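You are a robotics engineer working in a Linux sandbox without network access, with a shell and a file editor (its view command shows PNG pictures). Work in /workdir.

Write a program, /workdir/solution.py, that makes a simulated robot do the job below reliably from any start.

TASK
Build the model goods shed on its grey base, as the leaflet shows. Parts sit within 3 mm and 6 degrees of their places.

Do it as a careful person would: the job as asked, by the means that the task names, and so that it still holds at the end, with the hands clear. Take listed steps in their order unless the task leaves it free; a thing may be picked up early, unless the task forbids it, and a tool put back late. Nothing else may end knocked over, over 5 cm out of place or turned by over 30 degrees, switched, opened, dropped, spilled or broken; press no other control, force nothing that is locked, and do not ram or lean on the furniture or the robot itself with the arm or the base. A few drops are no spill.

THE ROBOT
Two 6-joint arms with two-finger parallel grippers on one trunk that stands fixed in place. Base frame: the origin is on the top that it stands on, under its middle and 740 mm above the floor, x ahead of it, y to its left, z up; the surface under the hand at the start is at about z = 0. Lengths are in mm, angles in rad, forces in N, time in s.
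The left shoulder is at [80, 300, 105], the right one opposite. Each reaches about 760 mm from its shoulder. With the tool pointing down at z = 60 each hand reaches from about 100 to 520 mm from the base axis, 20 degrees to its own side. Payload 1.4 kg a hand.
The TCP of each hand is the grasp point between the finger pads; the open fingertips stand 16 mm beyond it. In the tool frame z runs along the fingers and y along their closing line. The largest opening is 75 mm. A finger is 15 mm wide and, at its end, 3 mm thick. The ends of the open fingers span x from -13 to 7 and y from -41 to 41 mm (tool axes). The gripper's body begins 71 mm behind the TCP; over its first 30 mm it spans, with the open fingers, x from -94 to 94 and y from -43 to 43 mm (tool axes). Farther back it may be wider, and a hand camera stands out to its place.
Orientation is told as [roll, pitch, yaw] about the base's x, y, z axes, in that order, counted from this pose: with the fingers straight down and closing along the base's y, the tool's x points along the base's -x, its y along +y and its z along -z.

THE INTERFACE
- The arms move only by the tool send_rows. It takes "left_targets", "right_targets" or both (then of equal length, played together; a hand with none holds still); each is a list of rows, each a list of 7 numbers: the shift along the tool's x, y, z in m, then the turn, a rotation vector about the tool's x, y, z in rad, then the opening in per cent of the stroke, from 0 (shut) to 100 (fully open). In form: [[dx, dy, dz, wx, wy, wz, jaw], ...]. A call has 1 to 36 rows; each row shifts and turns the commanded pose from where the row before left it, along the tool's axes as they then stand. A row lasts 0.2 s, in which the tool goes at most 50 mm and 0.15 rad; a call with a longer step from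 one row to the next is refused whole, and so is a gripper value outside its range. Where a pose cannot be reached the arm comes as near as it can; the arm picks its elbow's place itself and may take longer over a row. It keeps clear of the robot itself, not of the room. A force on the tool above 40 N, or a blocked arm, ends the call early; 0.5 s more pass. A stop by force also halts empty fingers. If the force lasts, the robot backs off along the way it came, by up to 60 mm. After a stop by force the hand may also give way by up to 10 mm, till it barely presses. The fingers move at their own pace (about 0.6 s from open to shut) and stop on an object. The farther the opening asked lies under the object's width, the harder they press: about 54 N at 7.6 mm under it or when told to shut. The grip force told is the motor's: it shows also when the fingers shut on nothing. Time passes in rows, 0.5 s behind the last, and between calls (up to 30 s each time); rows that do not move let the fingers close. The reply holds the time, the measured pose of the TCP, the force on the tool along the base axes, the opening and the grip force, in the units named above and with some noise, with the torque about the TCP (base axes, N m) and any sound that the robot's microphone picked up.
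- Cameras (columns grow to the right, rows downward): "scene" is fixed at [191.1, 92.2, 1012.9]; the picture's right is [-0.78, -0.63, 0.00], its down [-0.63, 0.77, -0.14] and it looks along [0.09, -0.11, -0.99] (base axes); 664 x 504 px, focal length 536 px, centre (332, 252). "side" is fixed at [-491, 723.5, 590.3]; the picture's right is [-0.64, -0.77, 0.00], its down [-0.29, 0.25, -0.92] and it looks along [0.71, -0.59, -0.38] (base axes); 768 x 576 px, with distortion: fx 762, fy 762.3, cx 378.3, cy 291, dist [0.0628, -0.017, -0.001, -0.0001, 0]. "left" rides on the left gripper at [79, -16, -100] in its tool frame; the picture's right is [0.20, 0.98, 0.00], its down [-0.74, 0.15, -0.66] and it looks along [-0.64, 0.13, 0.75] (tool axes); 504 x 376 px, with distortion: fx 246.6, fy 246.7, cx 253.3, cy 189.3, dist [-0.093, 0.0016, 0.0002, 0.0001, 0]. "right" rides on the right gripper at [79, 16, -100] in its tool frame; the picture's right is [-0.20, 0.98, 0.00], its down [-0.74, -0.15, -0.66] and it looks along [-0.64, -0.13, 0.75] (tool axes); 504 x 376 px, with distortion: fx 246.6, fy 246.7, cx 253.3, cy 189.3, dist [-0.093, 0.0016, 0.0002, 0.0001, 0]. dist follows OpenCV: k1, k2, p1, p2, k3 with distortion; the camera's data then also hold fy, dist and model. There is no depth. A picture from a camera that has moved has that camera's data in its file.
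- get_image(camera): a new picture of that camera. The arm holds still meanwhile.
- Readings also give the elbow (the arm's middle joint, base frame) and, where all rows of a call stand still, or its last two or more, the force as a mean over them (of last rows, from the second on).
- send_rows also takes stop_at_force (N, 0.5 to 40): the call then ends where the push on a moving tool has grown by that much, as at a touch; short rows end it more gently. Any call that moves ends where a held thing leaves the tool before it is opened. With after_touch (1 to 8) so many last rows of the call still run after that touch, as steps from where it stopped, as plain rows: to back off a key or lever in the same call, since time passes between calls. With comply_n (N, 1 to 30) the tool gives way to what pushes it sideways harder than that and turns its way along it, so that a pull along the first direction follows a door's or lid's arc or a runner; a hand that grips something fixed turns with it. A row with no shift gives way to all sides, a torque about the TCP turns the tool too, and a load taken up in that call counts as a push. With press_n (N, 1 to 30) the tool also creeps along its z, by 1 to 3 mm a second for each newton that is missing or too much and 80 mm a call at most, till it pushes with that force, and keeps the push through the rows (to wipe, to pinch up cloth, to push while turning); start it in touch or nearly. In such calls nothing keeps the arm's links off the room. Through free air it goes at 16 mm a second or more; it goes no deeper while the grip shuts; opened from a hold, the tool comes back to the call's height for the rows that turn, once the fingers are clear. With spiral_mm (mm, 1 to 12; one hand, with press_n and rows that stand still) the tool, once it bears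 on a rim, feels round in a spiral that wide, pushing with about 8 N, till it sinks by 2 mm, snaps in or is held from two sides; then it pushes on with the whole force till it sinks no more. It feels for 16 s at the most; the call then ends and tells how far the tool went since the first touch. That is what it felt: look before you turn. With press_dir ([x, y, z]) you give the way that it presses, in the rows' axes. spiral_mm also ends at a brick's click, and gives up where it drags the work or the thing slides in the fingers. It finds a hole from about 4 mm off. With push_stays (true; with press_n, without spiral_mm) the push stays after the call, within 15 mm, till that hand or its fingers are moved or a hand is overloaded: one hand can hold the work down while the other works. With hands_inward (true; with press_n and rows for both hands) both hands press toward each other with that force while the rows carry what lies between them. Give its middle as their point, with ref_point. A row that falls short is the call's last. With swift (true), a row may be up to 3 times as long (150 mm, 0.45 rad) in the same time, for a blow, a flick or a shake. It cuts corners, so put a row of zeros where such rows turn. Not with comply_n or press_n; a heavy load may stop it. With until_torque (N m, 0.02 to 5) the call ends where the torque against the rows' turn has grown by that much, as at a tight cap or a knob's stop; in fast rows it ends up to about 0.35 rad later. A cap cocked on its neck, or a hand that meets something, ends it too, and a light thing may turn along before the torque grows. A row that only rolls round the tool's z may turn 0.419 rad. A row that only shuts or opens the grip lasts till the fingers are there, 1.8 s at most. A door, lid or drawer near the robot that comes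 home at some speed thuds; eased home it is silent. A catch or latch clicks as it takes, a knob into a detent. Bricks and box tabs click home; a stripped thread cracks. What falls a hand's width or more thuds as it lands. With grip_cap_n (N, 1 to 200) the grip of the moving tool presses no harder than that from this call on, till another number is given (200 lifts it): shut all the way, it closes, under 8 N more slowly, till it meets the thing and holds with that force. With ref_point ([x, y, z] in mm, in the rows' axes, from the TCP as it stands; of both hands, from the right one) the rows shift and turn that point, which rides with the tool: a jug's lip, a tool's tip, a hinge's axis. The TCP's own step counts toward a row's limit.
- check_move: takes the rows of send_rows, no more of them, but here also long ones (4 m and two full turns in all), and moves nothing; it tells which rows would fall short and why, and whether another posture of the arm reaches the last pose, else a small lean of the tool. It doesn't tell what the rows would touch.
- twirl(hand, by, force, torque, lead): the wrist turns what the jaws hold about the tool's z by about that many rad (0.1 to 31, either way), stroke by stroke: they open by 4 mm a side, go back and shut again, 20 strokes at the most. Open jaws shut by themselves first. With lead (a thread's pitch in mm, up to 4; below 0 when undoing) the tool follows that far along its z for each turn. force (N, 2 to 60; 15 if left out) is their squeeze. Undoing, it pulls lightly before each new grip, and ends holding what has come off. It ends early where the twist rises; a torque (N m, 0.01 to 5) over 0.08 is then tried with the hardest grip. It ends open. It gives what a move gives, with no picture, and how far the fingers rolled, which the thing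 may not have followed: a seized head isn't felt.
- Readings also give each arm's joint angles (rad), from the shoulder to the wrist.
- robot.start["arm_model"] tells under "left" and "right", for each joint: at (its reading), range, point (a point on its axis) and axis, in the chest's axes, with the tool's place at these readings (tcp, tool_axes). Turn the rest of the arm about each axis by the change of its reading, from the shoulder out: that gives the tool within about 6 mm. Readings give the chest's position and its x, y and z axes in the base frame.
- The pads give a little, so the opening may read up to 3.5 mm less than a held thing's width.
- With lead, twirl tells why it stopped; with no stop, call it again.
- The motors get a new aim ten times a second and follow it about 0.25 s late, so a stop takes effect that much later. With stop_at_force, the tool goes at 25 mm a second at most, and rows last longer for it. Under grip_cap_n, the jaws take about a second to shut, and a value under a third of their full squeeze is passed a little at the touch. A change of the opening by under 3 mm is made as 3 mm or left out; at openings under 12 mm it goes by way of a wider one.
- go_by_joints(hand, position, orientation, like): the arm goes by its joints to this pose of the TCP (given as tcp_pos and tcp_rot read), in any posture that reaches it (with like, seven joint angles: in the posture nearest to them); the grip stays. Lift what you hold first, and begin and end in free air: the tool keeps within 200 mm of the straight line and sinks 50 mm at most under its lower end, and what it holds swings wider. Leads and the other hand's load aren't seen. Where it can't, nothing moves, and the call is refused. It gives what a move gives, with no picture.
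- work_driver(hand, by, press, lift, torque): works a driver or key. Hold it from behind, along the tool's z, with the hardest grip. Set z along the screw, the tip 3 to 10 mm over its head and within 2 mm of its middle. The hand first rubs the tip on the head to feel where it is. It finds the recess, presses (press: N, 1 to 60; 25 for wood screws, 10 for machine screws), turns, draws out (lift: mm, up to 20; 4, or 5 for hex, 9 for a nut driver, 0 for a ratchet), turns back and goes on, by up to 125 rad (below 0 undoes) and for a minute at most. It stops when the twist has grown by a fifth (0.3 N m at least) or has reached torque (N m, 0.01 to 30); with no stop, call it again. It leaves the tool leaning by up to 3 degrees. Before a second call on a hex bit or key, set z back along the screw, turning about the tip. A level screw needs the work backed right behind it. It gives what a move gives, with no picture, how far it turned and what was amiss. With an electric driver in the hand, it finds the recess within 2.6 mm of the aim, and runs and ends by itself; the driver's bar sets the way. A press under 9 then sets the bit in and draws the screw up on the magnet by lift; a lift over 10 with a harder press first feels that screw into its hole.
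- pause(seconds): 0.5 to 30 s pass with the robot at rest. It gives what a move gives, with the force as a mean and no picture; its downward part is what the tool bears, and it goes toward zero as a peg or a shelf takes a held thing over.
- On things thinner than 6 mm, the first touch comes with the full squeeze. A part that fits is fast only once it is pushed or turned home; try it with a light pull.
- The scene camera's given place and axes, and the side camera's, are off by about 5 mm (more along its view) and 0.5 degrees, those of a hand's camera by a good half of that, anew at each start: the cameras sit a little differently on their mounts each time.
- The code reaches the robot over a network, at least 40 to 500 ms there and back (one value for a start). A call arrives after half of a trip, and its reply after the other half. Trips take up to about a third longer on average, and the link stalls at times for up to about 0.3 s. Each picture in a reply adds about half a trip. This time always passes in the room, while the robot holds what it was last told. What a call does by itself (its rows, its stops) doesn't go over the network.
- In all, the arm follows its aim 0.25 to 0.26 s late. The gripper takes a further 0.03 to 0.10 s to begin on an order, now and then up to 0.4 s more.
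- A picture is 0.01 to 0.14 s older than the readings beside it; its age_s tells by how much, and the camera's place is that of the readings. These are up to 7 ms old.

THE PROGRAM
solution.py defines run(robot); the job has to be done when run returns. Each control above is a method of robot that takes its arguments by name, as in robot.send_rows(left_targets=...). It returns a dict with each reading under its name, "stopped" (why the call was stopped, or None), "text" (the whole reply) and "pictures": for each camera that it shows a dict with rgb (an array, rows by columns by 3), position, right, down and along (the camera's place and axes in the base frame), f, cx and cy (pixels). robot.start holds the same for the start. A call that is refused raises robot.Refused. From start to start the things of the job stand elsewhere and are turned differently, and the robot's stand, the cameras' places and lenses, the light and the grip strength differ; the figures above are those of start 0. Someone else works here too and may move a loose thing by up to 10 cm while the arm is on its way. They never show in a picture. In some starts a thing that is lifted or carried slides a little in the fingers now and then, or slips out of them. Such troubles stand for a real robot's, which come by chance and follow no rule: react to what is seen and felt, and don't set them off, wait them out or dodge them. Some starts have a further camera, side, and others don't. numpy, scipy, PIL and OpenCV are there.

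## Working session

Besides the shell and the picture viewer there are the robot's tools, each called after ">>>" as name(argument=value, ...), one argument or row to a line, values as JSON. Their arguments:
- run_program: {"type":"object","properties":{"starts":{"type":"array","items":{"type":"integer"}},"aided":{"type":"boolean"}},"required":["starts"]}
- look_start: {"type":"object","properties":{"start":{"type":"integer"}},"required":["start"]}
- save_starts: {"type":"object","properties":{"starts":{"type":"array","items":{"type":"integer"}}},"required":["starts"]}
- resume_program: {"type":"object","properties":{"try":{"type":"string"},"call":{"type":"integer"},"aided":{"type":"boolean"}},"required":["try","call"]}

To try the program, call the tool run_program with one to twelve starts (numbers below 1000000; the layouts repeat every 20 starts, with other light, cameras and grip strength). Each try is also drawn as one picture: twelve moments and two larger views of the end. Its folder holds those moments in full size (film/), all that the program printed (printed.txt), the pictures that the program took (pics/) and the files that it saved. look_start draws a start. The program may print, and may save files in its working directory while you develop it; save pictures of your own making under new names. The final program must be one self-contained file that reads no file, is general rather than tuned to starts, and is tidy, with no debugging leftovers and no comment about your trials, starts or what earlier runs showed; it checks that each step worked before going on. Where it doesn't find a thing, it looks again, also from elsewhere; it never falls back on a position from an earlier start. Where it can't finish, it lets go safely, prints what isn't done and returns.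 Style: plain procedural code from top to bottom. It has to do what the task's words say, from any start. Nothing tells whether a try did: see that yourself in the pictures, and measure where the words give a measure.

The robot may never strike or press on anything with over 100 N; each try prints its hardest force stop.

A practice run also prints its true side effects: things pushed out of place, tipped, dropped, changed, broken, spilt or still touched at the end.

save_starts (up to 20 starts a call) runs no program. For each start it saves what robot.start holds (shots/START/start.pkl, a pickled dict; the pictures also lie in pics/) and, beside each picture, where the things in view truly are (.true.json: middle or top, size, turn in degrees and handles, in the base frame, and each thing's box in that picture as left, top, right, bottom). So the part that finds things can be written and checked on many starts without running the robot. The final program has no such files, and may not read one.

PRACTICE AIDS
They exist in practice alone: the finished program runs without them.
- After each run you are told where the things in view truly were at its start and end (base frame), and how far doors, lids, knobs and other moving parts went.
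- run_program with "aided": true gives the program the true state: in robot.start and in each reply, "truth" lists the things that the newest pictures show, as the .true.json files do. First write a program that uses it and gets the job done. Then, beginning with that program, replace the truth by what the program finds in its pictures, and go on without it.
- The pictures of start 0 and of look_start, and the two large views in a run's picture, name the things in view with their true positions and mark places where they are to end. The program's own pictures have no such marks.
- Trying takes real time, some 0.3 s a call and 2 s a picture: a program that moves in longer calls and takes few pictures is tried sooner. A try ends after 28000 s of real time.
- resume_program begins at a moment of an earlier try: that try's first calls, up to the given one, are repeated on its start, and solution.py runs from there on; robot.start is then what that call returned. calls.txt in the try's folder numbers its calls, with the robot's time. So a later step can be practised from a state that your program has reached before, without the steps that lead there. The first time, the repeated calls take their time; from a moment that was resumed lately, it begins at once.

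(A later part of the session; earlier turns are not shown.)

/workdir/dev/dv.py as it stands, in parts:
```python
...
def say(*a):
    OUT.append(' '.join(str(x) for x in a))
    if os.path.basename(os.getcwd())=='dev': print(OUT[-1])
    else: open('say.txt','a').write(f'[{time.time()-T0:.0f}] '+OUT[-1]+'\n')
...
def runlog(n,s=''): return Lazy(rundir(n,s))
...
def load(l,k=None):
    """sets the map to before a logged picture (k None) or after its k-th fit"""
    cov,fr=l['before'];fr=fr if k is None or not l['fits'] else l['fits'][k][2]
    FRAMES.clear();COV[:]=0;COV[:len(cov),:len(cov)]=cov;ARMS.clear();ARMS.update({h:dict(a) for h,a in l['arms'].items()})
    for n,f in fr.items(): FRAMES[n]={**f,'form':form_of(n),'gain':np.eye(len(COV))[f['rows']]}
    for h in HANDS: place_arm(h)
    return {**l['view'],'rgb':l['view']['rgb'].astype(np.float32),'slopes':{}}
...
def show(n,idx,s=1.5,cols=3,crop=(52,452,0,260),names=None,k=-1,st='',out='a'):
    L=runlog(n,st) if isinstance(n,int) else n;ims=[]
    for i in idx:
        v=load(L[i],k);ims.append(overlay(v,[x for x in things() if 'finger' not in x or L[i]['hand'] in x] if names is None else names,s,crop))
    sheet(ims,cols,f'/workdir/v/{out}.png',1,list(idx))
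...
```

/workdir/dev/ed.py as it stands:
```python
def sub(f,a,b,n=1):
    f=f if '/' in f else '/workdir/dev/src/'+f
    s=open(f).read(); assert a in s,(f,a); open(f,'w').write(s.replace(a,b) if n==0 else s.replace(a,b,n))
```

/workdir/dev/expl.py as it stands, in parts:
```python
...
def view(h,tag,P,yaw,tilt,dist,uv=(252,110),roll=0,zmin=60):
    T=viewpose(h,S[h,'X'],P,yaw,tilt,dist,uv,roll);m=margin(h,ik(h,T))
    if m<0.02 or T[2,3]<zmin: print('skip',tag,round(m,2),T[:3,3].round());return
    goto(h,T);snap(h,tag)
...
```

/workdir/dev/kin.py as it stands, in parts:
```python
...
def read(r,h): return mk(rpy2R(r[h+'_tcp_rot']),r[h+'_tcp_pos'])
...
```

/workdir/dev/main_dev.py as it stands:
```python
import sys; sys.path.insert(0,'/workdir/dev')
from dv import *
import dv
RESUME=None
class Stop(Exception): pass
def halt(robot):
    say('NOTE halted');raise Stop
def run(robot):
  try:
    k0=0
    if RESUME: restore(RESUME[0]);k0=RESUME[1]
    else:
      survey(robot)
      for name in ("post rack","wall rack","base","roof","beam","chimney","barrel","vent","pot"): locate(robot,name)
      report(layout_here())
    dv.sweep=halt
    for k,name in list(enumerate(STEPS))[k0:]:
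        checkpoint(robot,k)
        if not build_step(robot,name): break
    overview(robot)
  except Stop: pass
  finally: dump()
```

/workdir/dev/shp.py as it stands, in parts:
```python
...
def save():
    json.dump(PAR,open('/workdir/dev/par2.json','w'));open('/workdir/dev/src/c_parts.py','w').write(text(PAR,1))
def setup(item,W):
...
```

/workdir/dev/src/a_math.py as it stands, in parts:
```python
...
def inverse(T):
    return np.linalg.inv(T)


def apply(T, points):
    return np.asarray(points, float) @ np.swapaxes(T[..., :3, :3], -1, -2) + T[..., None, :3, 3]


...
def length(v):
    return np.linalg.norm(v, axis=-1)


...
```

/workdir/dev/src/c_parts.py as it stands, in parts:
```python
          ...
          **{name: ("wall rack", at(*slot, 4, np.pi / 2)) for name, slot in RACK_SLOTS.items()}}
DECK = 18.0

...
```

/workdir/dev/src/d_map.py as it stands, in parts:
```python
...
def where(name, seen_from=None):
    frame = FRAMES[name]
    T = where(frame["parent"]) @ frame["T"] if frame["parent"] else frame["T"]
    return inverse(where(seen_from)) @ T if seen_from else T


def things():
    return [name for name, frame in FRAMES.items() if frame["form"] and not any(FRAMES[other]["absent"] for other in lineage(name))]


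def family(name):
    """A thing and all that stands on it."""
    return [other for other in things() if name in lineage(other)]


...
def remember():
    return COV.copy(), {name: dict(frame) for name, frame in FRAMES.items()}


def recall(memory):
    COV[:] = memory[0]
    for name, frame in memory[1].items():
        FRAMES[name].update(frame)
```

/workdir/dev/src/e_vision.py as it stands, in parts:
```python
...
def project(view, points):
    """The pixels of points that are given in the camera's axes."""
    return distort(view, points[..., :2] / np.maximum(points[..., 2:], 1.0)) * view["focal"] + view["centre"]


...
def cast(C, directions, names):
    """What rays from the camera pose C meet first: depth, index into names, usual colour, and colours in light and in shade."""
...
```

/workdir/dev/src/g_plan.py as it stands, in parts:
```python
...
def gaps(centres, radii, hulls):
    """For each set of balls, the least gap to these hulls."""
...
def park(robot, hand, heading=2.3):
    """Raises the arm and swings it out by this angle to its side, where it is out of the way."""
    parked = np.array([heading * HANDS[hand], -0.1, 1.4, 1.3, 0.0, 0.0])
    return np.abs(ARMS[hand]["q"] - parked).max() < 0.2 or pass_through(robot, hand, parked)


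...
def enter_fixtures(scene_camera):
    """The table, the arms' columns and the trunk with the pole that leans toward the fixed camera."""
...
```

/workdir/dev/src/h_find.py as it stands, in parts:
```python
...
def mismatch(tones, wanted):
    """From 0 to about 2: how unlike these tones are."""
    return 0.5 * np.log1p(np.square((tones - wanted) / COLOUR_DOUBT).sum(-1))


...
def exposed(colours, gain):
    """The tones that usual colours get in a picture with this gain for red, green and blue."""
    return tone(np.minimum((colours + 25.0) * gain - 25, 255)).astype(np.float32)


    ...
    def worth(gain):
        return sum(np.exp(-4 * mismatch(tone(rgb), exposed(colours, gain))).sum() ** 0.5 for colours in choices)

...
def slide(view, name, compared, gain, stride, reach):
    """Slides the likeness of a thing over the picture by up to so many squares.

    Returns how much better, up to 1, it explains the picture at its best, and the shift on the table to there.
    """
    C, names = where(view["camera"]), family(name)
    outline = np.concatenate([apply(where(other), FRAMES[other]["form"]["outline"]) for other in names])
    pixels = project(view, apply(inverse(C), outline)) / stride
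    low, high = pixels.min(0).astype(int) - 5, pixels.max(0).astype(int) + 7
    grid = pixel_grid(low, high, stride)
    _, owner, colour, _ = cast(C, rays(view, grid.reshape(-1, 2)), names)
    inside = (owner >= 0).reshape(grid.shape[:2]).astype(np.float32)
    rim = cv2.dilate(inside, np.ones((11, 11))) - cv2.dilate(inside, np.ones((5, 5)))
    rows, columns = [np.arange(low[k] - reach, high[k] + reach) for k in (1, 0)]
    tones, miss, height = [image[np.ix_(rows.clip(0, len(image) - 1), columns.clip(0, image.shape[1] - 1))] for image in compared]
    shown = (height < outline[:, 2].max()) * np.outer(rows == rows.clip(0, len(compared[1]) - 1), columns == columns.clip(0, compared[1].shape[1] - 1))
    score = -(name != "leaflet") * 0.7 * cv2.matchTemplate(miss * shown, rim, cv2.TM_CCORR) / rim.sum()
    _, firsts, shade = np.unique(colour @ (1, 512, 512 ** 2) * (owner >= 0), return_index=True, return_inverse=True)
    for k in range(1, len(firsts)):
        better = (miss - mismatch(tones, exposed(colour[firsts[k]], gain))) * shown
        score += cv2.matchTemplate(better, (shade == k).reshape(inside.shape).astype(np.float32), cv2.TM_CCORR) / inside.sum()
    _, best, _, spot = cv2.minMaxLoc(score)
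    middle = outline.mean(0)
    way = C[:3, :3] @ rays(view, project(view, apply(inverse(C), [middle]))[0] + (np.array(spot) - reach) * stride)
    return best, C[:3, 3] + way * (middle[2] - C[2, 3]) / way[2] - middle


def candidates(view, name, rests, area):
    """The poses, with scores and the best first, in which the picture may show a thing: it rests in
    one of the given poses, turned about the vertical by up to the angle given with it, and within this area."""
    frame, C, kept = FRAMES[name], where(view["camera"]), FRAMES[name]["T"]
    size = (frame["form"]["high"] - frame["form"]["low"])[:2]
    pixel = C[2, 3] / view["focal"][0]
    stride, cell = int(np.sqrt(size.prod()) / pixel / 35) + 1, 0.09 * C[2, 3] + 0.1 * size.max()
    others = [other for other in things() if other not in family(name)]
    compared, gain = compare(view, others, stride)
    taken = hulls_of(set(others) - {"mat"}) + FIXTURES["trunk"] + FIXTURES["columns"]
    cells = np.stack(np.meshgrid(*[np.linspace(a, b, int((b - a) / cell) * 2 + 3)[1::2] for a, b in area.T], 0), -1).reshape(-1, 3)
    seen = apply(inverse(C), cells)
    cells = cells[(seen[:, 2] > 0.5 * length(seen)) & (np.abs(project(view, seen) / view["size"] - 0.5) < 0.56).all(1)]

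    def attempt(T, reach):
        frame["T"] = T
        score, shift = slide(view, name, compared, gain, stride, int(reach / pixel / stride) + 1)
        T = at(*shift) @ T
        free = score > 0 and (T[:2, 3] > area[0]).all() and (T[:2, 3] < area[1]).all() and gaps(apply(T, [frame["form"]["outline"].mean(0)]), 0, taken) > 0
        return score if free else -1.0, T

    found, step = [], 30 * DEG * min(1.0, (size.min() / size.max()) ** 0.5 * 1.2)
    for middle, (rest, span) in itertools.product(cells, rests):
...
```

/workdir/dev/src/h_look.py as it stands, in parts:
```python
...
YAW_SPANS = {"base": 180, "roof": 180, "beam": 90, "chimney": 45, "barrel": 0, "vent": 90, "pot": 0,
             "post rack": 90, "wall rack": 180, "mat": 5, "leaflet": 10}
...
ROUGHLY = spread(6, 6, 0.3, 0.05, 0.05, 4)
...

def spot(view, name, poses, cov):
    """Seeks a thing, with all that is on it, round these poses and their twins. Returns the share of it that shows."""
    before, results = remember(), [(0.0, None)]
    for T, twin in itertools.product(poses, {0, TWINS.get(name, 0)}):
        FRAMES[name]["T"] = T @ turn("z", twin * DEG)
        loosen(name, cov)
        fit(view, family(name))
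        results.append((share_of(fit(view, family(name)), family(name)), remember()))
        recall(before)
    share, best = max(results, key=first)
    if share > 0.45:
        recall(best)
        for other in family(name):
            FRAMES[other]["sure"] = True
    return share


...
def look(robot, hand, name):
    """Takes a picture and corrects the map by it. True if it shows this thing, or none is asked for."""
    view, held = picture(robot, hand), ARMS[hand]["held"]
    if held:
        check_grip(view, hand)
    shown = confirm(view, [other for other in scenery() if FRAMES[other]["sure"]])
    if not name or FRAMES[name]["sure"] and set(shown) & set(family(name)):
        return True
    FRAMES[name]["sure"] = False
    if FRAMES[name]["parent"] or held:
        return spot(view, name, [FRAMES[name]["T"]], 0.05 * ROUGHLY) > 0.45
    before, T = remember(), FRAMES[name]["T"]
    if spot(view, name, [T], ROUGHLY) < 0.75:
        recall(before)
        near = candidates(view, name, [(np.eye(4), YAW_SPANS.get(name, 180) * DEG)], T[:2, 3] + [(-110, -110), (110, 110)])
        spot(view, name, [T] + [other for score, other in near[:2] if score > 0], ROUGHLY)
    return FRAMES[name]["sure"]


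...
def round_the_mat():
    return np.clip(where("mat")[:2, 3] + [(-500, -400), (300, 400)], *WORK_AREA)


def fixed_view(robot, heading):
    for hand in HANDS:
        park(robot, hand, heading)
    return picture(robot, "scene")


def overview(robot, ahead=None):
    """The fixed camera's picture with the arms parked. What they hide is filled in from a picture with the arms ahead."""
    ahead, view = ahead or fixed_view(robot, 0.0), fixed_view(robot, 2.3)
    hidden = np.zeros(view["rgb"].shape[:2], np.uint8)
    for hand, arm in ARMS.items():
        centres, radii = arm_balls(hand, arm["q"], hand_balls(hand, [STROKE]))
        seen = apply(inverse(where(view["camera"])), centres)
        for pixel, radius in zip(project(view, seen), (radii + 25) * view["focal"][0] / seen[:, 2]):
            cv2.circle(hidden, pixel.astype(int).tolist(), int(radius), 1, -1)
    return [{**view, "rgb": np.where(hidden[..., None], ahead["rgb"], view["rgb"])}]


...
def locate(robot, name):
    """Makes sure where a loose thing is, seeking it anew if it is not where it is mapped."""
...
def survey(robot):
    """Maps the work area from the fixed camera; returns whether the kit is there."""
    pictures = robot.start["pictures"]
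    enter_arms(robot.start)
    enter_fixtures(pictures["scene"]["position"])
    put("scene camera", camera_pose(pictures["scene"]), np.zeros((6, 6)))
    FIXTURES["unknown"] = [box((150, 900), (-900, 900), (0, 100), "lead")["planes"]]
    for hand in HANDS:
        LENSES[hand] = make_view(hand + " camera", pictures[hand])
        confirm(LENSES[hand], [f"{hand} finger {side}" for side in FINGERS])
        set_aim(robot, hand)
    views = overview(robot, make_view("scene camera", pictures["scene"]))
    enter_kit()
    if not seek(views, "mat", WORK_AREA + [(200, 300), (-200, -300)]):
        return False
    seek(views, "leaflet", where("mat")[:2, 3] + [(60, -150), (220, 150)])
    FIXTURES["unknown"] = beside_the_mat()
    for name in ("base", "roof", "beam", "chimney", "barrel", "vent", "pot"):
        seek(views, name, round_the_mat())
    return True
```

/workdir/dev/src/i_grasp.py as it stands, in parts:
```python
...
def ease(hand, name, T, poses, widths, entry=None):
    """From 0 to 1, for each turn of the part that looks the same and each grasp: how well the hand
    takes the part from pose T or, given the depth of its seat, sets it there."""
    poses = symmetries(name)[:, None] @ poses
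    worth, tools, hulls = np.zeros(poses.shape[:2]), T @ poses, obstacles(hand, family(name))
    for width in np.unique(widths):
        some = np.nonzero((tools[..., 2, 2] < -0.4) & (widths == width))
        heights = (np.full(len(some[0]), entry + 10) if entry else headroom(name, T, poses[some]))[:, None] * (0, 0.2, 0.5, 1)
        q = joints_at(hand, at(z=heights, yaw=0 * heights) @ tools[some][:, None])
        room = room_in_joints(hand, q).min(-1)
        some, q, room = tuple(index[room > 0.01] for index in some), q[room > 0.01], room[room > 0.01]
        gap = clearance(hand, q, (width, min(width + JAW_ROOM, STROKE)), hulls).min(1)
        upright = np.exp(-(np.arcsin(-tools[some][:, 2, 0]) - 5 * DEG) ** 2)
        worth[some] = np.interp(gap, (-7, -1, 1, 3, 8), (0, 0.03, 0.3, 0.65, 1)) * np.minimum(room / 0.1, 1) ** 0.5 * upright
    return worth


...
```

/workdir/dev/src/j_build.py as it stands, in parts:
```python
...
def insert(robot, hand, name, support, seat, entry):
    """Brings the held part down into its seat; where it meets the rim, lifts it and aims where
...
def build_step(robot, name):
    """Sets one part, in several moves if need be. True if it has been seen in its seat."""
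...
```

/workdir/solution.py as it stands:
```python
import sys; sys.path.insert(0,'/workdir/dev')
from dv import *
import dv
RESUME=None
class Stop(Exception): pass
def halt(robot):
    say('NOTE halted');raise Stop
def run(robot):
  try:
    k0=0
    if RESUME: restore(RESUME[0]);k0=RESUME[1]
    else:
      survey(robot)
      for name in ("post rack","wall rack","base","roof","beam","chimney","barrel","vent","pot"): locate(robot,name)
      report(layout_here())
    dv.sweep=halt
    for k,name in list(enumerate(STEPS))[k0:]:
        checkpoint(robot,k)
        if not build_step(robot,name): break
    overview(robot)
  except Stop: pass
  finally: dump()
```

View /workdir/v/a.png

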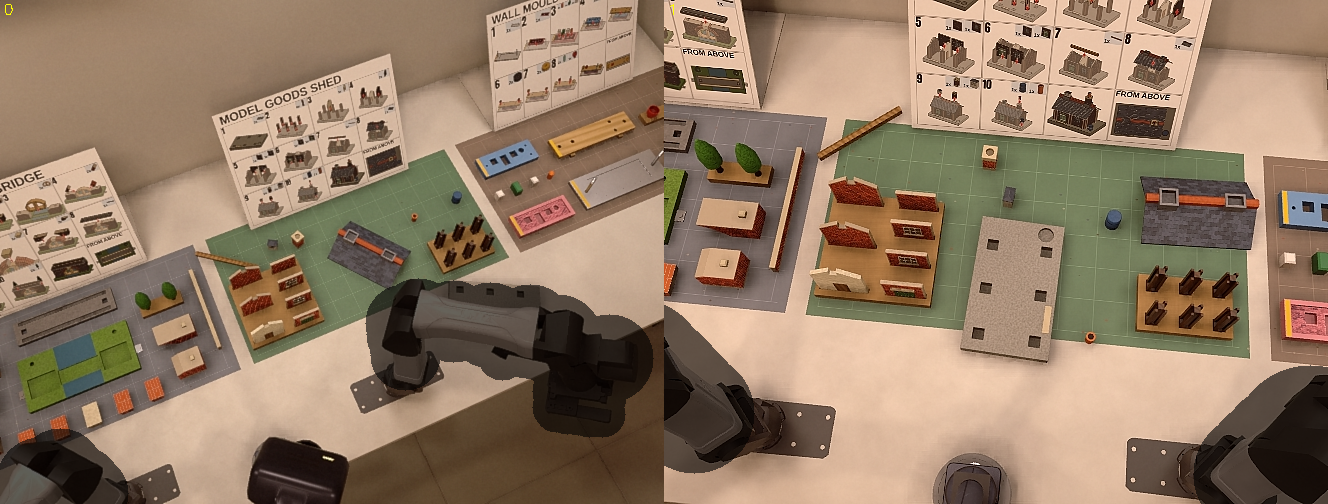

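```bash
cd /workdir/dev; python - <<'E'
from ed import sub
sub('h_look.py','(radii + 25) * view','(radii + 15) * view')
sub('h_find.py','''    pixels = project(view, apply(inverse(C), outline)) / stride
    low, high''','''    pixels = np.clip(project(view, apply(inverse(C), outline)), -0.2 * view["size"], 1.2 * view["size"]) / stride
    low, high''')
sub('h_find.py','''def candidates(view, name, rests, area):''','''def likeliest(view, name, compared, gain, stride, places, width):
    """Those of these places round which, over this width, the picture shows most of a thing's paints unexplained."""
    form, seen = FRAMES[name]["form"], apply(inverse(where(view["camera"])), places)
    tones, miss, _ = compared
    colours = exposed(PAINT_COLOURS[np.unique(form["paints"])].reshape(-1, 3), gain)
    better = np.maximum(miss - np.min([mismatch(tones, colour) for colour in colours], 0), 0)
    scores = []
    for pixel, scale in zip(project(view, seen) / stride, view["focal"][0] / length(seen) / stride):
        low, high = np.maximum(pixel - width * scale, 0).astype(int), np.maximum(pixel + width * scale, 0).astype(int)
        patch, size = better[low[1]:high[1], low[0]:high[0]], int(np.median(form["high"] - form["low"]) * scale) + 1
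        scores.append(cv2.blur(patch, (size, size)).max() if patch.size else 0)
    return places[np.argsort(scores)[::-1]]


def candidates(view, name, rests, area, most=None):''')
sub('h_find.py''',''' < 0.56).all(1)]
''',''' < 0.56).all(1)]
    cells = likeliest(view, name, compared, gain, stride, cells, 0.6 * cell)[:most]
''')
sub('h_find.py','''    one of the given poses, turned about the vertical by up to the angle given with it, and within this area."""''','''    one of the given poses, turned about the vertical by up to the angle given with it, and within this area,
    of which so many patches at the most are tried."""''')
E
cat > /tmp/s.py <<'E'
import sys; sys.path.insert(0,'/workdir/dev')
from dv import *
import dv
dv.say=lambda *a:None
L=runlog(24,'161');rank={}
_l=dv.likeliest
def lk(view,name,compared,gain,stride,places,width):
    r=_l(view,name,compared,gain,stride,places,width);d=np.abs(r[:,:2]-TRUE[:2,3]).max(1);k=np.flatnonzero(d<width/0.6*.75);rank.setdefault(name,[]).append((int(k[0]) if len(k) else -1,len(r)));return r
dv.likeliest=lk
for i in (1,2,3,4,5,6,7,8,9,15,26,41,117,143):
    v=load(L[i],-1);enter_fixtures([191,92,1012])
    for name in ('roof','beam','chimney','barrel','vent','pot','base'):
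        if name not in FRAMES or FRAMES[name]['parent']: continue
        TRUE=where(name);P=apply(inverse(where(v['camera'])),[TRUE[:3,3]+(0,0,10)]);p=project(v,P)[0]
        if not((p>30).all() and (p<v['size']-30).all() and 0<P[0,2] and length(P[0])<400): continue
        if cast(where(v['camera']),P/P[0,2],things())[0][0]<P[0,2]-60: continue
        t=time.time();c=candidates(v,name,[(np.eye(4),YAW_SPANS[name]*DEG)],round_the_mat(),4)
        print(i,name,rank[name][-1],round(float(c[0][0]),2),(c[0][1][:2,3]-TRUE[:2,3]).round(),round(time.time()-t,1),flush=True)
E
OMP_NUM_THREADS=1 /usr/bin/time -v python /tmp/s.py 2>&1 | grep -v '^\s' ; 
```

```text
bash: line 88: /usr/bin/time: No such file or directory
```

```bash
cd /workdir/dev; echo "import resource;print(resource.getrusage(0).ru_maxrss/1e3,'MB')" >> /tmp/s.py; OMP_NUM_THREADS=1 python /tmp/s.py 2>&1 | tail -70
```

```text
1 roof (2, 356) 0.55 [-10.   0.] 0.5
1 barrel (2, 906) 0.89 [-8.  3.] 0.9
1 pot (2, 967) 0.68 [-7.  2.] 0.9
2 chimney (4, 854) 0.77 [-6.  3.] 0.4
2 vent (0, 818) 0.44 [-6.  3.] 0.4
3 barrel (2, 789) 1.02 [-4.  0.] 1.0
3 vent (37, 742) 0.0 [166. 327.] 0.9
3 base (10, 223) 0.07 [332. 316.] 0.2
4 roof (0, 217) 0.62 [-1.  3.] 0.6
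4 barrel (4, 554) 0.66 [-5.  1.] 0.9
5 beam (6, 362) 0.91 [ 1. -1.] 0.5
6 chimney (0, 1105) 0.84 [-0. -0.] 1.2
6 barrel (4, 1131) 0.86 [-7. -0.] 1.0
6 vent (89, 1055) 0.0 [-306. -172.] 1.0
6 base (20, 264) -1.0 [-388. -309.] 0.2
7 roof (7, 179) 0.5 [-1.  3.] 0.5
7 chimney (4, 603) 1.01 [-0.  0.] 1.2
7 barrel (1, 603) 1.02 [-0.  0.] 0.9
7 vent (8, 581) -1.0 [231. -68.] 1.0
8 chimney (1, 735) 0.95 [0. 0.] 1.2
8 vent (59, 716) 0.0 [-240.  216.] 1.2
9 barrel (5, 1402) 0.95 [1. 0.] 0.9
9 pot (0, 1595) 1.12 [ 0. -0.] 0.9
9 base (13, 333) 0.3 [38. -4.] 0.2
15 vent (63, 1199) -1.0 [ 139. -414.] 1.1
15 pot (0, 1403) 1.22 [ 1. -0.] 1.0
15 base (9, 298) 0.0 [141. 356.] 0.2
26 barrel (5, 1624) 0.88 [ 5. -4.] 0.3
26 vent (137, 1492) 0.0 [166. 222.] 1.0
26 pot (0, 1794) 1.3 [-0. -0.] 1.1
41 barrel (2, 918) 0.84 [ 1. -2.] 1.0
41 pot (0, 992) 1.13 [ 0. -0.] 1.1
41 base (6, 250) 0.43 [-1. -0.] 0.9
117 pot (0, 1293) 1.28 [-0.  0.] 1.0
143 chimney (3, 724) 0.72 [0. 1.] 1.3
143 barrel (1, 724) 0.94 [1. 0.] 1.2
143 pot (0, 769) 1.18 [-0.  0.] 1.1
410.184 MB
```

```bash
cd /workdir/dev; python - <<'E'
from ed import sub
sub('h_find.py','def candidates(view, name, rests, area, most=None):','def candidates(view, name, rests, area):')
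sub('h_find.py','''and within this area,
    of which so many patches at the most are tried."""''','''and within this area."""''')
sub('h_find.py','0.6 * cell)[:most]','0.6 * cell)[:80]')
sub('h_find.py','''    """Those of these places round which, over this width, the picture shows most of a thing's paints unexplained."""''','''    """Sorts places by how much of a thing's paints the picture shows, unexplained, within this width of each."""''')
sub('h_look.py','''    share, best = max(results, key=first)
    if share > 0.45:
        recall(best)
        for other in family(name):
            FRAMES[other]["sure"] = True
    return share
''','''    share, best = max(results, key=first)
    if share > enough:
        recall(best)
        for other in family(name):
            FRAMES[other]["sure"] = True
    return share > enough
''')
sub('h_look.py','''def spot(view, name, poses, cov):
    """Seeks a thing, with all that is on it, round these poses and their twins. Returns the share of it that shows."""''','''def spot(view, name, poses, cov, enough):
    """Seeks a thing, with all that is on it, round these poses and their twins. True if enough of its edges show."""''')
sub('h_look.py','''        return spot(view, name, [FRAMES[name]["T"]], 0.05 * ROUGHLY) > 0.45
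    before, T = remember(), FRAMES[name]["T"]
    if spot(view, name, [T], ROUGHLY) < 0.75:
        recall(before)
        near = candidates(view, name, [(np.eye(4), YAW_SPANS.get(name, 180) * DEG)], T[:2, 3] + [(-110, -110), (110, 110)])
        spot(view, name, [T] + [other for score, other in near[:2] if score > 0], ROUGHLY)
    return FRAMES[name]["sure"]
''','''        return spot(view, name, [FRAMES[name]["T"]], 0.05 * ROUGHLY, 0.45)
    T = FRAMES[name]["T"]
    if spot(view, name, [T], ROUGHLY, 0.75):
        return True
    near = candidates(view, name, [(np.eye(4), YAW_SPANS.get(name, 180) * DEG)], T[:2, 3] + [(-110, -110), (110, 110)])
    return spot(view, name, [T] + [other for score, other in near[:2] if score > 0], ROUGHLY, 0.62)
''')
sub('h_look.py','''    share, best = max(results, key=first)
    if share > enough:''','''    share, best = max(results, key=first)
    say("  share", name, round(share, 2))
    if share > enough:''')
# sight line
sub('i_grasp.py','''        worth[some] = np.interp(gap, (-7, -1, 1, 3, 8), (0, 0.03, 0.3, 0.65, 1)) * np.minimum(room / 0.1, 1) ** 0.5 * upright
''','''        sight = np.linspace((tools[some] @ FRAMES[hand + " camera"]["T"])[:, :3, 3], middle, 14, axis=1)[:, :-2]
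        seen = np.interp(gaps(sight, 0, hulls), (-3, 5), (0.45, 1))
        worth[some] = np.interp(gap, (-7, -1, 1, 3, 8), (0, 0.03, 0.3, 0.65, 1)) * np.minimum(room / 0.1, 1) ** 0.5 * upright * seen
''')
sub('i_grasp.py','''    for width in np.unique(widths):
        some = np.nonzero''','''    middle = apply(T, FRAMES[name]["form"]["outline"]).mean(0) + (0, 0, entry or 0)
    for width in np.unique(widths):
        some = np.nonzero''')
open('src/k_run.py','w').write('''

def run(robot):
    missing = list(STEPS)
    if survey(robot) and all(locate(robot, name) for name in ("post rack", "wall rack", *LOOSE)):
        for name in STEPS:
            if not build_step(robot, name):
                break
            missing.remove(name)
    for hand in HANDS:
        park(robot, hand)
    print("Not done: " + ", ".join(missing) if missing else "The shed is built.")
''')
sub('h_look.py','''    for name in ("base", "roof", "beam", "chimney", "barrel", "vent", "pot"):''','''    for name in LOOSE:''')
sub('c_parts.py','''DECK = 18.0''','''LOOSE = ("base", "roof", "beam", "chimney", "barrel", "vent", "pot")
DECK = 18.0''')
s=open('main_dev.py').read().replace("    dv.sweep=halt\n","").replace("    overview(robot)\n","    fixed_view(robot,2.3)\n");open('main_dev.py','w').write(s);open('../solution.py','w').write(s)
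E
(OMP_NUM_THREADS=1 python plan.py 0 1 2 3 4 5 6 7 8 9 > a.txt 2>&1 &  OMP_NUM_THREADS=1 python plan.py 10 11 12 13 14 15 16 17 18 19 > b.txt 2>&1; wait); cat a.txt b.txt
```

```text
 0 r1:9 r1:9 r1:9 r1:9 r2:9 r1:9 l-2:6 r4:6 l2:9 l3:6 r2:7 r3:4 l3:6 l2:3 r-1:4 l5:2 r2:6 l-3:4 r2:5 3
 1 r1:9 r1:9 r1:9 r1:9 r1:9 r1:9 l1:9 l1:9 l2:9 l2:7 l2:7 r1:7 l2:7 l1:4 r1:4 l3:8 r1:7 r0:2 l2:6 3
 2 r1:9 r1:9 r1:9 r1:9 r1:9 r1:9 l2:9 r4:6 l2:9 r3:6 r2:7 r2:7 r2:7 l-2:3 r1:4 l3:8 l3:5 l-3:5 l3:5 4
 3 r1:9 r1:9 r1:9 r1:9 r1:9 r1:9 l1:9 l1:9 l2:9 l2:7 l2:7 l1:7 l2:7 l1:4 r1:4 l2:9 l1:7 r5:4 l2:6 3
 4 r1:9 r1:9 r1:9 r1:9 r1:9 r1:9 l1:9 l1:9 l2:4 l2:6 r2:7 l1:7 l2:7 l1:4 r1:4 r1:9 r2:6 r-4:4 r2:6 4
 5 r1:9 r1:9 r1:9 r1:9 r1:9 r1:9 l1:9 l2:9 l1:9 l1:2>r3:5 r2:7 r2:7 l2:7 l2:2 r1:4 r1:9 r2:6 * r-2:5 5
 6 r1:9 r1:9 r1:9 r1:9 r1:9 r1:9 l1:4 l1:9 r5:4 l2:7 l3:6 l2:3 r3:5 l3:0 r1:4 r2:9 r4:4 r5:4 r2:6 4
 7 r1:9 r1:9 r1:9 r1:9 r1:9 r1:9 l1:9 l1:9 l2:9 l2:7 l2:7 l1:7 l2:7 l0:4 r1:4 r1:9 l2:6 r-3:4 r2:6 4
 8 r1:9 r1:9 r1:9 r1:9 r1:9 r1:9 l-1:7 l1:9 r5:4 l2:7 r2:7 l1:7 l2:7 l1:4 r1:4 l3:8 * r-3:4 r2:6 4
 9 r1:9 r1:9 r1:9 r1:9 r1:9 r1:9 l2:8 l1:9 r5:4 l2:7 r2:7 l1:7 r3:5 l1:4 r1:4 l3:8 r2:6 r-3:4 r2:6 3
   post post post post post post part gabl gabl plai wind door wind beam roof chim vent barr pot 
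10 r0:9 r0:7 r1:9 r1:9 r1:9 r1:9 l1:9 l1:9 r4:6 l2:7 r2:7 l1:7 l2:7 l2:2 r0:2>r1:4 r1:9 r1:7 r5:4 r2:6 5
11 r1:9 r1:9 r1:9 r1:9 r1:9 r1:9 r4:6 r4:6 l1:9 l2:7 r2:7 r1:7 l2:7 l1:4 r0:4 l2:9 r1:7 r-4:3 l2:6 4
12 r1:9 r1:9 r1:9 r1:9 r1:9 r1:9 r1:9 r1:9 r1:9 r2:7 r2:7 r1:7 r2:7 r0:4 r0:4 r1:9 r1:7 r-1:2 r2:6 2
13 r1:9 r1:9 r1:9 r1:9 r1:9 r1:9 l1:9 l1:9 l2:9 l2:7 l2:7 l1:7 l2:7 l0:4 r1:4 r1:9 l4:3 r5:4 l2:6 4
14 r1:9 r1:9 r1:9 r1:9 r1:9 r1:9 l2:9 l1:9 l2:6 l3:6 r2:7 r1:7 l2:7 l-1:3 r1:4 r1:9 l2:6 r-4:4 r2:6 4
15 r1:9 r3:8 r1:9 r1:9 r1:9 r1:9 l2:9 l1:9 l3:5 l3:6 l3:6 l2:7 l2:7 l1:3 r2:3 r2:9 l2:6 r-4:4 l3:5 4
16 r1:9 r1:9 l1:9 r1:9 r1:9 l2:9 l1:9 l1:9 l1:9 l2:7 l2:7 l2:7 l2:7 l0:4 r0:2>l1:4 l2:9 l2:6 r0:1 l2:6 5
17 r1:9 r1:9 r1:9 r1:9 r1:9 r1:9 l2:9 l1:9 l-2:6 l2:7 r2:7 l1:7 l2:7 l1:4 r1:4 r1:8 l2:6 r-3:4 r2:6 3
18 r1:9 r1:9 r1:9 r1:9 r1:9 r1:9 l-2:6 r4:6 l1:9 l2:7 r2:7 r2:7 l2:7 r0:4 r1:4 r2:9 r1:7 l-3:5 l2:6 3
19 r1:9 r1:9 r1:9 r1:9 r1:9 r1:9 l2:9 l1:9 r5:4 l2:7 r2:7 l1:7 l2:7 l1:4 r1:4 r2:9 r2:6 r5:4 l3:5 4
   post post post post post post part gabl gabl plai wind door wind beam roof chim vent barr pot 
```

```bash
cd /workdir/dev; python - <<'E'
from ed import sub
sub('i_grasp.py','''        seen = np.interp(gaps(sight, 0, hulls), (-3, 5), (0.45, 1))
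''','''        seen = np.interp(gaps(sight, 0, hulls), (-3, 3), (0.65, 1)) if entry else 1
''')
sub('i_grasp.py','''    middle = apply(T, FRAMES[name]["form"]["outline"]).mean(0) + (0, 0, entry or 0)''','''    middle = apply(T, FRAMES[name]["form"]["outline"]).mean(0) + (0, 0, (entry or 0) + 5)''')
E
(OMP_NUM_THREADS=1 python plan.py 0 1 2 3 4 5 6 7 8 9 > a.txt 2>&1 &  OMP_NUM_THREADS=1 python plan.py 10 11 12 13 14 15 16 17 18 19 > b.txt 2>&1; wait); cat a.txt b.txt | cut -c1-3,34-
```

```text
 0 r4:6 r4:6 l2:9 l3:6 r2:7 r3:4 l3:6 l2:3 r-1:4 l5:2 r2:6 l-3:4 r2:5 3
 1 l1:9 l1:9 l2:9 l2:7 l2:7 r1:7 l2:7 l1:4 r1:4 l3:8 r1:7 r0:3 l2:6 4
 2 l2:9 r4:6 l2:9 r3:6 r2:7 r2:7 r2:7 l-2:3 r1:4 l3:8 l3:5 l-2:6 l3:5 3
 3 l1:9 l1:9 l2:9 l2:7 l2:7 l1:7 l2:7 l1:4 r1:4 l2:9 l1:7 r5:4 l2:6 3
 4 l1:9 l1:9 l2:4 l2:6 r2:7 l1:7 l2:7 l1:4 r1:4 r1:9 r2:6 r-4:4 r2:6 5
 5 l1:9 l2:9 l1:9 l1:2>r3:5 r2:7 r2:7 l2:7 l2:2 r1:4 r1:9 r2:6 * r-2:5 4
 6 l1:4 l1:9 r5:4 l2:7 l3:6 l2:3 r3:6 l3:0 r1:4 r2:9 r4:4 r5:4 r2:6 4
 7 l1:9 l1:9 l2:9 l2:7 l2:7 l1:7 l2:7 l0:4 r1:4 r1:9 l2:6 l0:5 r2:6 4
 8 l-1:7 l1:9 r5:4 l2:7 r2:7 l1:7 l2:7 l1:4 r1:4 l3:8 * r-3:4 r2:6 4
 9 l2:8 l1:9 r5:4 l2:7 r2:7 l1:7 r3:5 l1:4 r1:4 l3:8 r2:6 r-3:4 r2:6 3
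   part gabl gabl plai wind door wind beam roof chim vent barr pot 
10 l1:9 l1:9 r4:6 l2:7 r2:7 l1:7 l2:7 l2:2 r0:2>r1:4 r1:9 r1:7 r5:4 r2:6 5
11 r4:6 r4:6 l1:9 l2:7 r2:7 r1:7 l2:7 l1:4 r0:4 l2:9 r1:7 r-1:3 l2:6 5
12 r1:9 r1:9 r1:9 r2:7 r2:7 r1:7 r2:7 r0:4 r0:4 r1:9 r1:7 r-1:3 r2:6 3
13 l1:9 l1:9 l2:9 l2:7 l2:7 l1:7 l2:7 l0:4 r1:4 r1:9 l4:3 l0:5 l2:6 4
14 l2:9 l1:9 l2:6 l3:6 r2:7 r1:7 l2:7 l-1:3 r1:4 r1:9 l2:6 r-4:4 r2:6 4
15 l2:9 l1:9 l3:5 l3:6 l3:6 l2:7 l2:7 l1:3 r2:3 r2:9 l2:6 r-4:4 l3:5 4
16 l1:9 l1:9 l1:9 l2:7 l2:7 l2:7 l2:7 l0:4 r0:2>l1:4 l2:9 l2:6 r0:2 l2:6 5
17 l2:9 l1:9 l-2:6 l2:7 r2:7 l1:7 l2:7 l1:4 r1:4 r1:8 l2:6 r-3:4 r2:6 3
18 l-2:6 r4:6 l1:9 l2:7 r2:7 r2:7 l2:7 r0:4 r1:4 r2:9 r1:7 l-3:5 l2:6 3
19 l2:9 l1:9 r5:4 l2:7 r2:7 l1:7 l2:7 l1:4 r1:4 r2:9 r2:6 r5:4 l3:5 4
   part gabl gabl plai wind door wind beam roof chim vent barr pot 
```

```bash
cd /workdir; df -h . | tail -1; du -sh runs/024_start161/* | sort -h | tail -3; du -sh runs; cat solution.py | head -5
```

```text
/dev/vda        252G  2.4G   79G   3% /
3.0M	runs/024_start161/film
60M	runs/024_start161/pics
200M	runs/024_start161/L
438M	runs
import sys; sys.path.insert(0,'/workdir/dev')
from dv import *
import dv
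RESUME=None
class Stop(Exception): pass
```

>>> run_program(
  starts=[1012,1005,1006,1009],
)

```text
start 1012: the program ran to its end; ended at 1044 s after 474 calls; force stops 0; side effects: none; picture: runs/025_start1012/film.png
truly, at the start (base frame, mm): goods shed base middle [118.0, -569.0, 10.0], turned -118.0 degrees; grooved timber post middle [260.0, -527.0, 41.0], turned -90.0 degrees; grooved timber post middle [260.0, -575.0, 41.0], turned -90.0 degrees; grooved timber post middle [260.0, -623.0, 41.0], turned -90.0 degrees; grooved timber post middle [310.0, -527.0, 41.0], turned -90.0 degrees; grooved timber post middle [310.0, -575.0, 41.0], turned -90.0 degrees; grooved timber post middle [310.0, -623.0, 41.0], turned -90.0 degrees; door panel middle [261.0, -173.0, 35.0], turned -90.0 degrees; window panel middle [307.0, -173.0, 35.0], turned -90.0 degrees; window panel middle [353.0, -173.0, 35.0], turned -90.0 degrees; plain brick panel middle [399.0, -173.0, 35.0], turned -90.0 degrees; plastered partition middle [261.0, -83.0, 50.0], turned -90.0 degrees; brick gable middle [330.0, -83.0, 50.0], turned -90.0 degrees; brick gable middle [400.0, -83.0, 50.0], turned -90.0 degrees; ridge beam middle [475.0, -60.0, 8.0], turned -127.0 degrees; slate roof middle [358.0, -372.0, 26.0], turned 37.0 degrees
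truly, at the end (base frame, mm): goods shed base middle [117.0, -568.0, 10.0], turned -117.0 degrees; grooved timber post middle [86.0, -540.0, 42.0], turned -117.0 degrees; grooved timber post middle [188.0, -516.0, 42.0], turned -27.0 degrees; grooved timber post middle [117.0, -480.0, 42.0], turned -117.0 degrees; grooved timber post middle [126.0, -637.0, 42.0], turned -117.0 degrees; grooved timber post middle [55.0, -601.0, 42.0], turned -117.0 degrees; grooved timber post middle [157.0, -577.0, 42.0], turned -117.0 degrees; door panel middle [101.0, -510.0, 49.0], turned 63.0 degrees; window panel middle [141.0, -607.0, 49.0], turned 63.0 degrees; window panel middle [70.0, -570.0, 49.0], turned 63.0 degrees; plain brick panel middle [172.0, -546.0, 49.0], turned 63.0 degrees; plastered partition middle [121.0, -558.0, 64.0], turned 153.0 degrees; brick gable middle [152.0, -498.0, 64.0], turned 153.0 degrees; brick gable middle [90.0, -619.0, 64.0], turned 153.0 degrees; ridge beam middle [120.0, -559.0, 106.0], turned 63.0 degrees; slate roof middle [250.0, -588.0, 40.0], turned -103.0 degrees

start 1005: the program ran to its end; ended at 1114 s after 347 calls; force stops 0; side effects: none; picture: runs/025_start1005/film.png
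truly, at the start (base frame, mm): goods shed base middle [322.0, -41.0, 10.0], turned -160.0 degrees; grooved timber post middle [260.0, -227.0, 41.0], turned -90.0 degrees; grooved timber post middle [260.0, -275.0, 41.0], turned -90.0 degrees; grooved timber post middle [260.0, -323.0, 41.0], turned -90.0 degrees; grooved timber post middle [310.0, -227.0, 41.0], turned -90.0 degrees; grooved timber post middle [310.0, -275.0, 41.0], turned -90.0 degrees; grooved timber post middle [310.0, -323.0, 41.0], turned -90.0 degrees; door panel middle [261.0, 127.0, 35.0], turned -90.0 degrees; window panel middle [307.0, 127.0, 35.0], turned -90.0 degrees; window panel middle [353.0, 127.0, 35.0], turned -90.0 degrees; plain brick panel middle [399.0, 127.0, 35.0], turned -90.0 degrees; plastered partition middle [261.0, 217.0, 50.0], turned -90.0 degrees; brick gable middle [330.0, 217.0, 50.0], turned -90.0 degrees; brick gable middle [400.0, 217.0, 50.0], turned -90.0 degrees; ridge beam middle [547.0, 249.0, 8.0], turned 23.0 degrees; slate roof middle [431.0, -304.0, 26.0], turned -90.0 degrees
truly, at the end (base frame, mm): goods shed base middle [322.0, -41.0, 10.0], turned -160.0 degrees; grooved timber post middle [317.0, 0.0, 42.0], turned 20.0 degrees; grooved timber post middle [409.0, -52.0, 42.0], turned -70.0 degrees; grooved timber post middle [381.0, 23.0, 42.0], turned -160.0 degrees; grooved timber post middle [281.0, -98.0, 42.0], turned -161.0 degrees; grooved timber post middle [253.0, -23.0, 42.0], turned -70.0 degrees; grooved timber post middle [345.0, -75.0, 42.0], turned -160.0 degrees; door panel middle [261.0, 127.0, 35.0], turned -90.0 degrees; window panel middle [365.0, 71.0, 14.0], turned -160.0 degrees; window panel middle [353.0, 128.0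, 35.0], turned -91.0 degrees; plain brick panel middle [377.0, -64.0, 49.0], turned 20.0 degrees; plastered partition middle [331.0, -37.0, 64.0], turned -70.0 degrees; brick gable middle [395.0, -15.0, 64.0], turned -69.0 degrees; brick gable middle [268.0, -60.0, 64.0], turned -70.0 degrees; ridge beam middle [547.0, 249.0, 8.0], turned 23.0 degrees; slate roof middle [431.0, -304.0, 26.0], turned -90.0 degrees

start 1006: the program ran to its end; ended at 1214 s after 573 calls; force stops 0; side effects: none; picture: runs/025_start1006/film.png
truly, at the start (base frame, mm): goods shed base middle [337.0, -46.0, 10.0], turned -89.0 degrees; grooved timber post middle [260.0, -227.0, 41.0], turned -90.0 degrees; grooved timber post middle [260.0, -275.0, 41.0], turned -90.0 degrees; grooved timber post middle [260.0, -323.0, 41.0], turned -90.0 degrees; grooved timber post middle [310.0, -227.0, 41.0], turned -90.0 degrees; grooved timber post middle [310.0, -275.0, 41.0], turned -90.0 degrees; grooved timber post middle [310.0, -323.0, 41.0], turned -90.0 degrees; door panel middle [261.0, 127.0, 35.0], turned -90.0 degrees; window panel middle [307.0, 127.0, 35.0], turned -90.0 degrees; window panel middle [353.0, 127.0, 35.0], turned -90.0 degrees; plain brick panel middle [399.0, 127.0, 35.0], turned -90.0 degrees; plastered partition middle [261.0, 217.0, 50.0], turned -90.0 degrees; brick gable middle [330.0, 217.0, 50.0], turned -90.0 degrees; brick gable middle [400.0, 217.0, 50.0], turned -90.0 degrees; ridge beam middle [583.0, 191.0, 8.0], turned -175.0 degrees; slate roof middle [430.0, -265.0, 26.0], turned -90.0 degrees
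truly, at the end (base frame, mm): goods shed base middle [337.0, -46.0, 10.0], turned -89.0 degrees; grooved timber post middle [296.0, -36.0, 42.0], turned 1.0 degrees; grooved timber post middle [376.0, 32.0, 42.0], turned -180.0 degrees; grooved timber post middle [296.0, 32.0, 42.0], turned -89.0 degrees; grooved timber post middle [377.0, -104.0, 42.0], turned 0.0 degrees; grooved timber post middle [297.0, -104.0, 42.0], turned 1.0 degrees; grooved timber post middle [376.0, -36.0, 42.0], turned 0.0 degrees; door panel middle [296.0, -2.0, 49.0], turned -89.0 degrees; window panel middle [376.0, -70.0, 49.0], turned -90.0 degrees; window panel middle [297.0, -70.0, 49.0], turned -89.0 degrees; plain brick panel middle [376.0, -1.0, 49.0], turned -90.0 degrees; plastered partition middle [336.0, -36.0, 64.0], turned 1.0 degrees; brick gable middle [335.0, 33.0, 64.0], turned -180.0 degrees; brick gable middle [337.0, -104.0, 64.0], turned 0.0 degrees; ridge beam middle [336.0, -37.0, 106.0], turned 91.0 degrees; slate roof middle [336.0, -36.0, 101.0], turned -89.0 degrees

start 1009: the program ran to its end; ended at 1405 s after 595 calls; force stops 0; side effects: none; picture: runs/025_start1009/film.png
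truly, at the start (base frame, mm): goods shed base middle [298.0, -68.0, 10.0], turned -90.0 degrees; grooved timber post middle [260.0, -227.0, 41.0], turned -90.0 degrees; grooved timber post middle [260.0, -275.0, 41.0], turned -90.0 degrees; grooved timber post middle [260.0, -323.0, 41.0], turned -90.0 degrees; grooved timber post middle [310.0, -227.0, 41.0], turned -90.0 degrees; grooved timber post middle [310.0, -275.0, 41.0], turned -90.0 degrees; grooved timber post middle [310.0, -323.0, 41.0], turned -90.0 degrees; door panel middle [261.0, 127.0, 35.0], turned -90.0 degrees; window panel middle [307.0, 127.0, 35.0], turned -90.0 degrees; window panel middle [353.0, 127.0, 35.0], turned -90.0 degrees; plain brick panel middle [399.0, 127.0, 35.0], turned -90.0 degrees; plastered partition middle [261.0, 217.0, 50.0], turned -90.0 degrees; brick gable middle [330.0, 217.0, 50.0], turned -90.0 degrees; brick gable middle [400.0, 217.0, 50.0], turned -90.0 degrees; ridge beam middle [518.0, 237.0, 8.0], turned 52.0 degrees; slate roof middle [423.0, -294.0, 26.0], turned -93.0 degrees
truly, at the end (base frame, mm): goods shed base middle [298.0, -68.0, 10.0], turned -90.0 degrees; grooved timber post middle [258.0, -58.0, 42.0], turned -90.0 degrees; grooved timber post middle [337.0, 10.0, 42.0], turned 0.0 degrees; grooved timber post middle [257.0, 10.0, 42.0], turned 0.0 degrees; grooved timber post middle [338.0, -126.0, 42.0], turned -89.0 degrees; grooved timber post middle [258.0, -127.0, 42.0], turned 1.0 degrees; grooved timber post middle [338.0, -58.0, 42.0], turned 0.0 degrees; door panel middle [258.0, -24.0, 49.0], turned -90.0 degrees; window panel middle [337.0, -92.0, 49.0], turned -89.0 degrees; window panel middle [257.0, -93.0, 49.0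], turned -89.0 degrees; plain brick panel middle [337.0, -23.0, 49.0], turned -90.0 degrees; plastered partition middle [297.0, -58.0, 64.0], turned 0.0 degrees; brick gable middle [297.0, 10.0, 64.0], turned 1.0 degrees; brick gable middle [298.0, -126.0, 64.0], turned 0.0 degrees; ridge beam middle [298.0, -60.0, 106.0], turned -90.0 degrees; slate roof middle [429.0, -289.0, 26.0], turned 108.0 degrees
```

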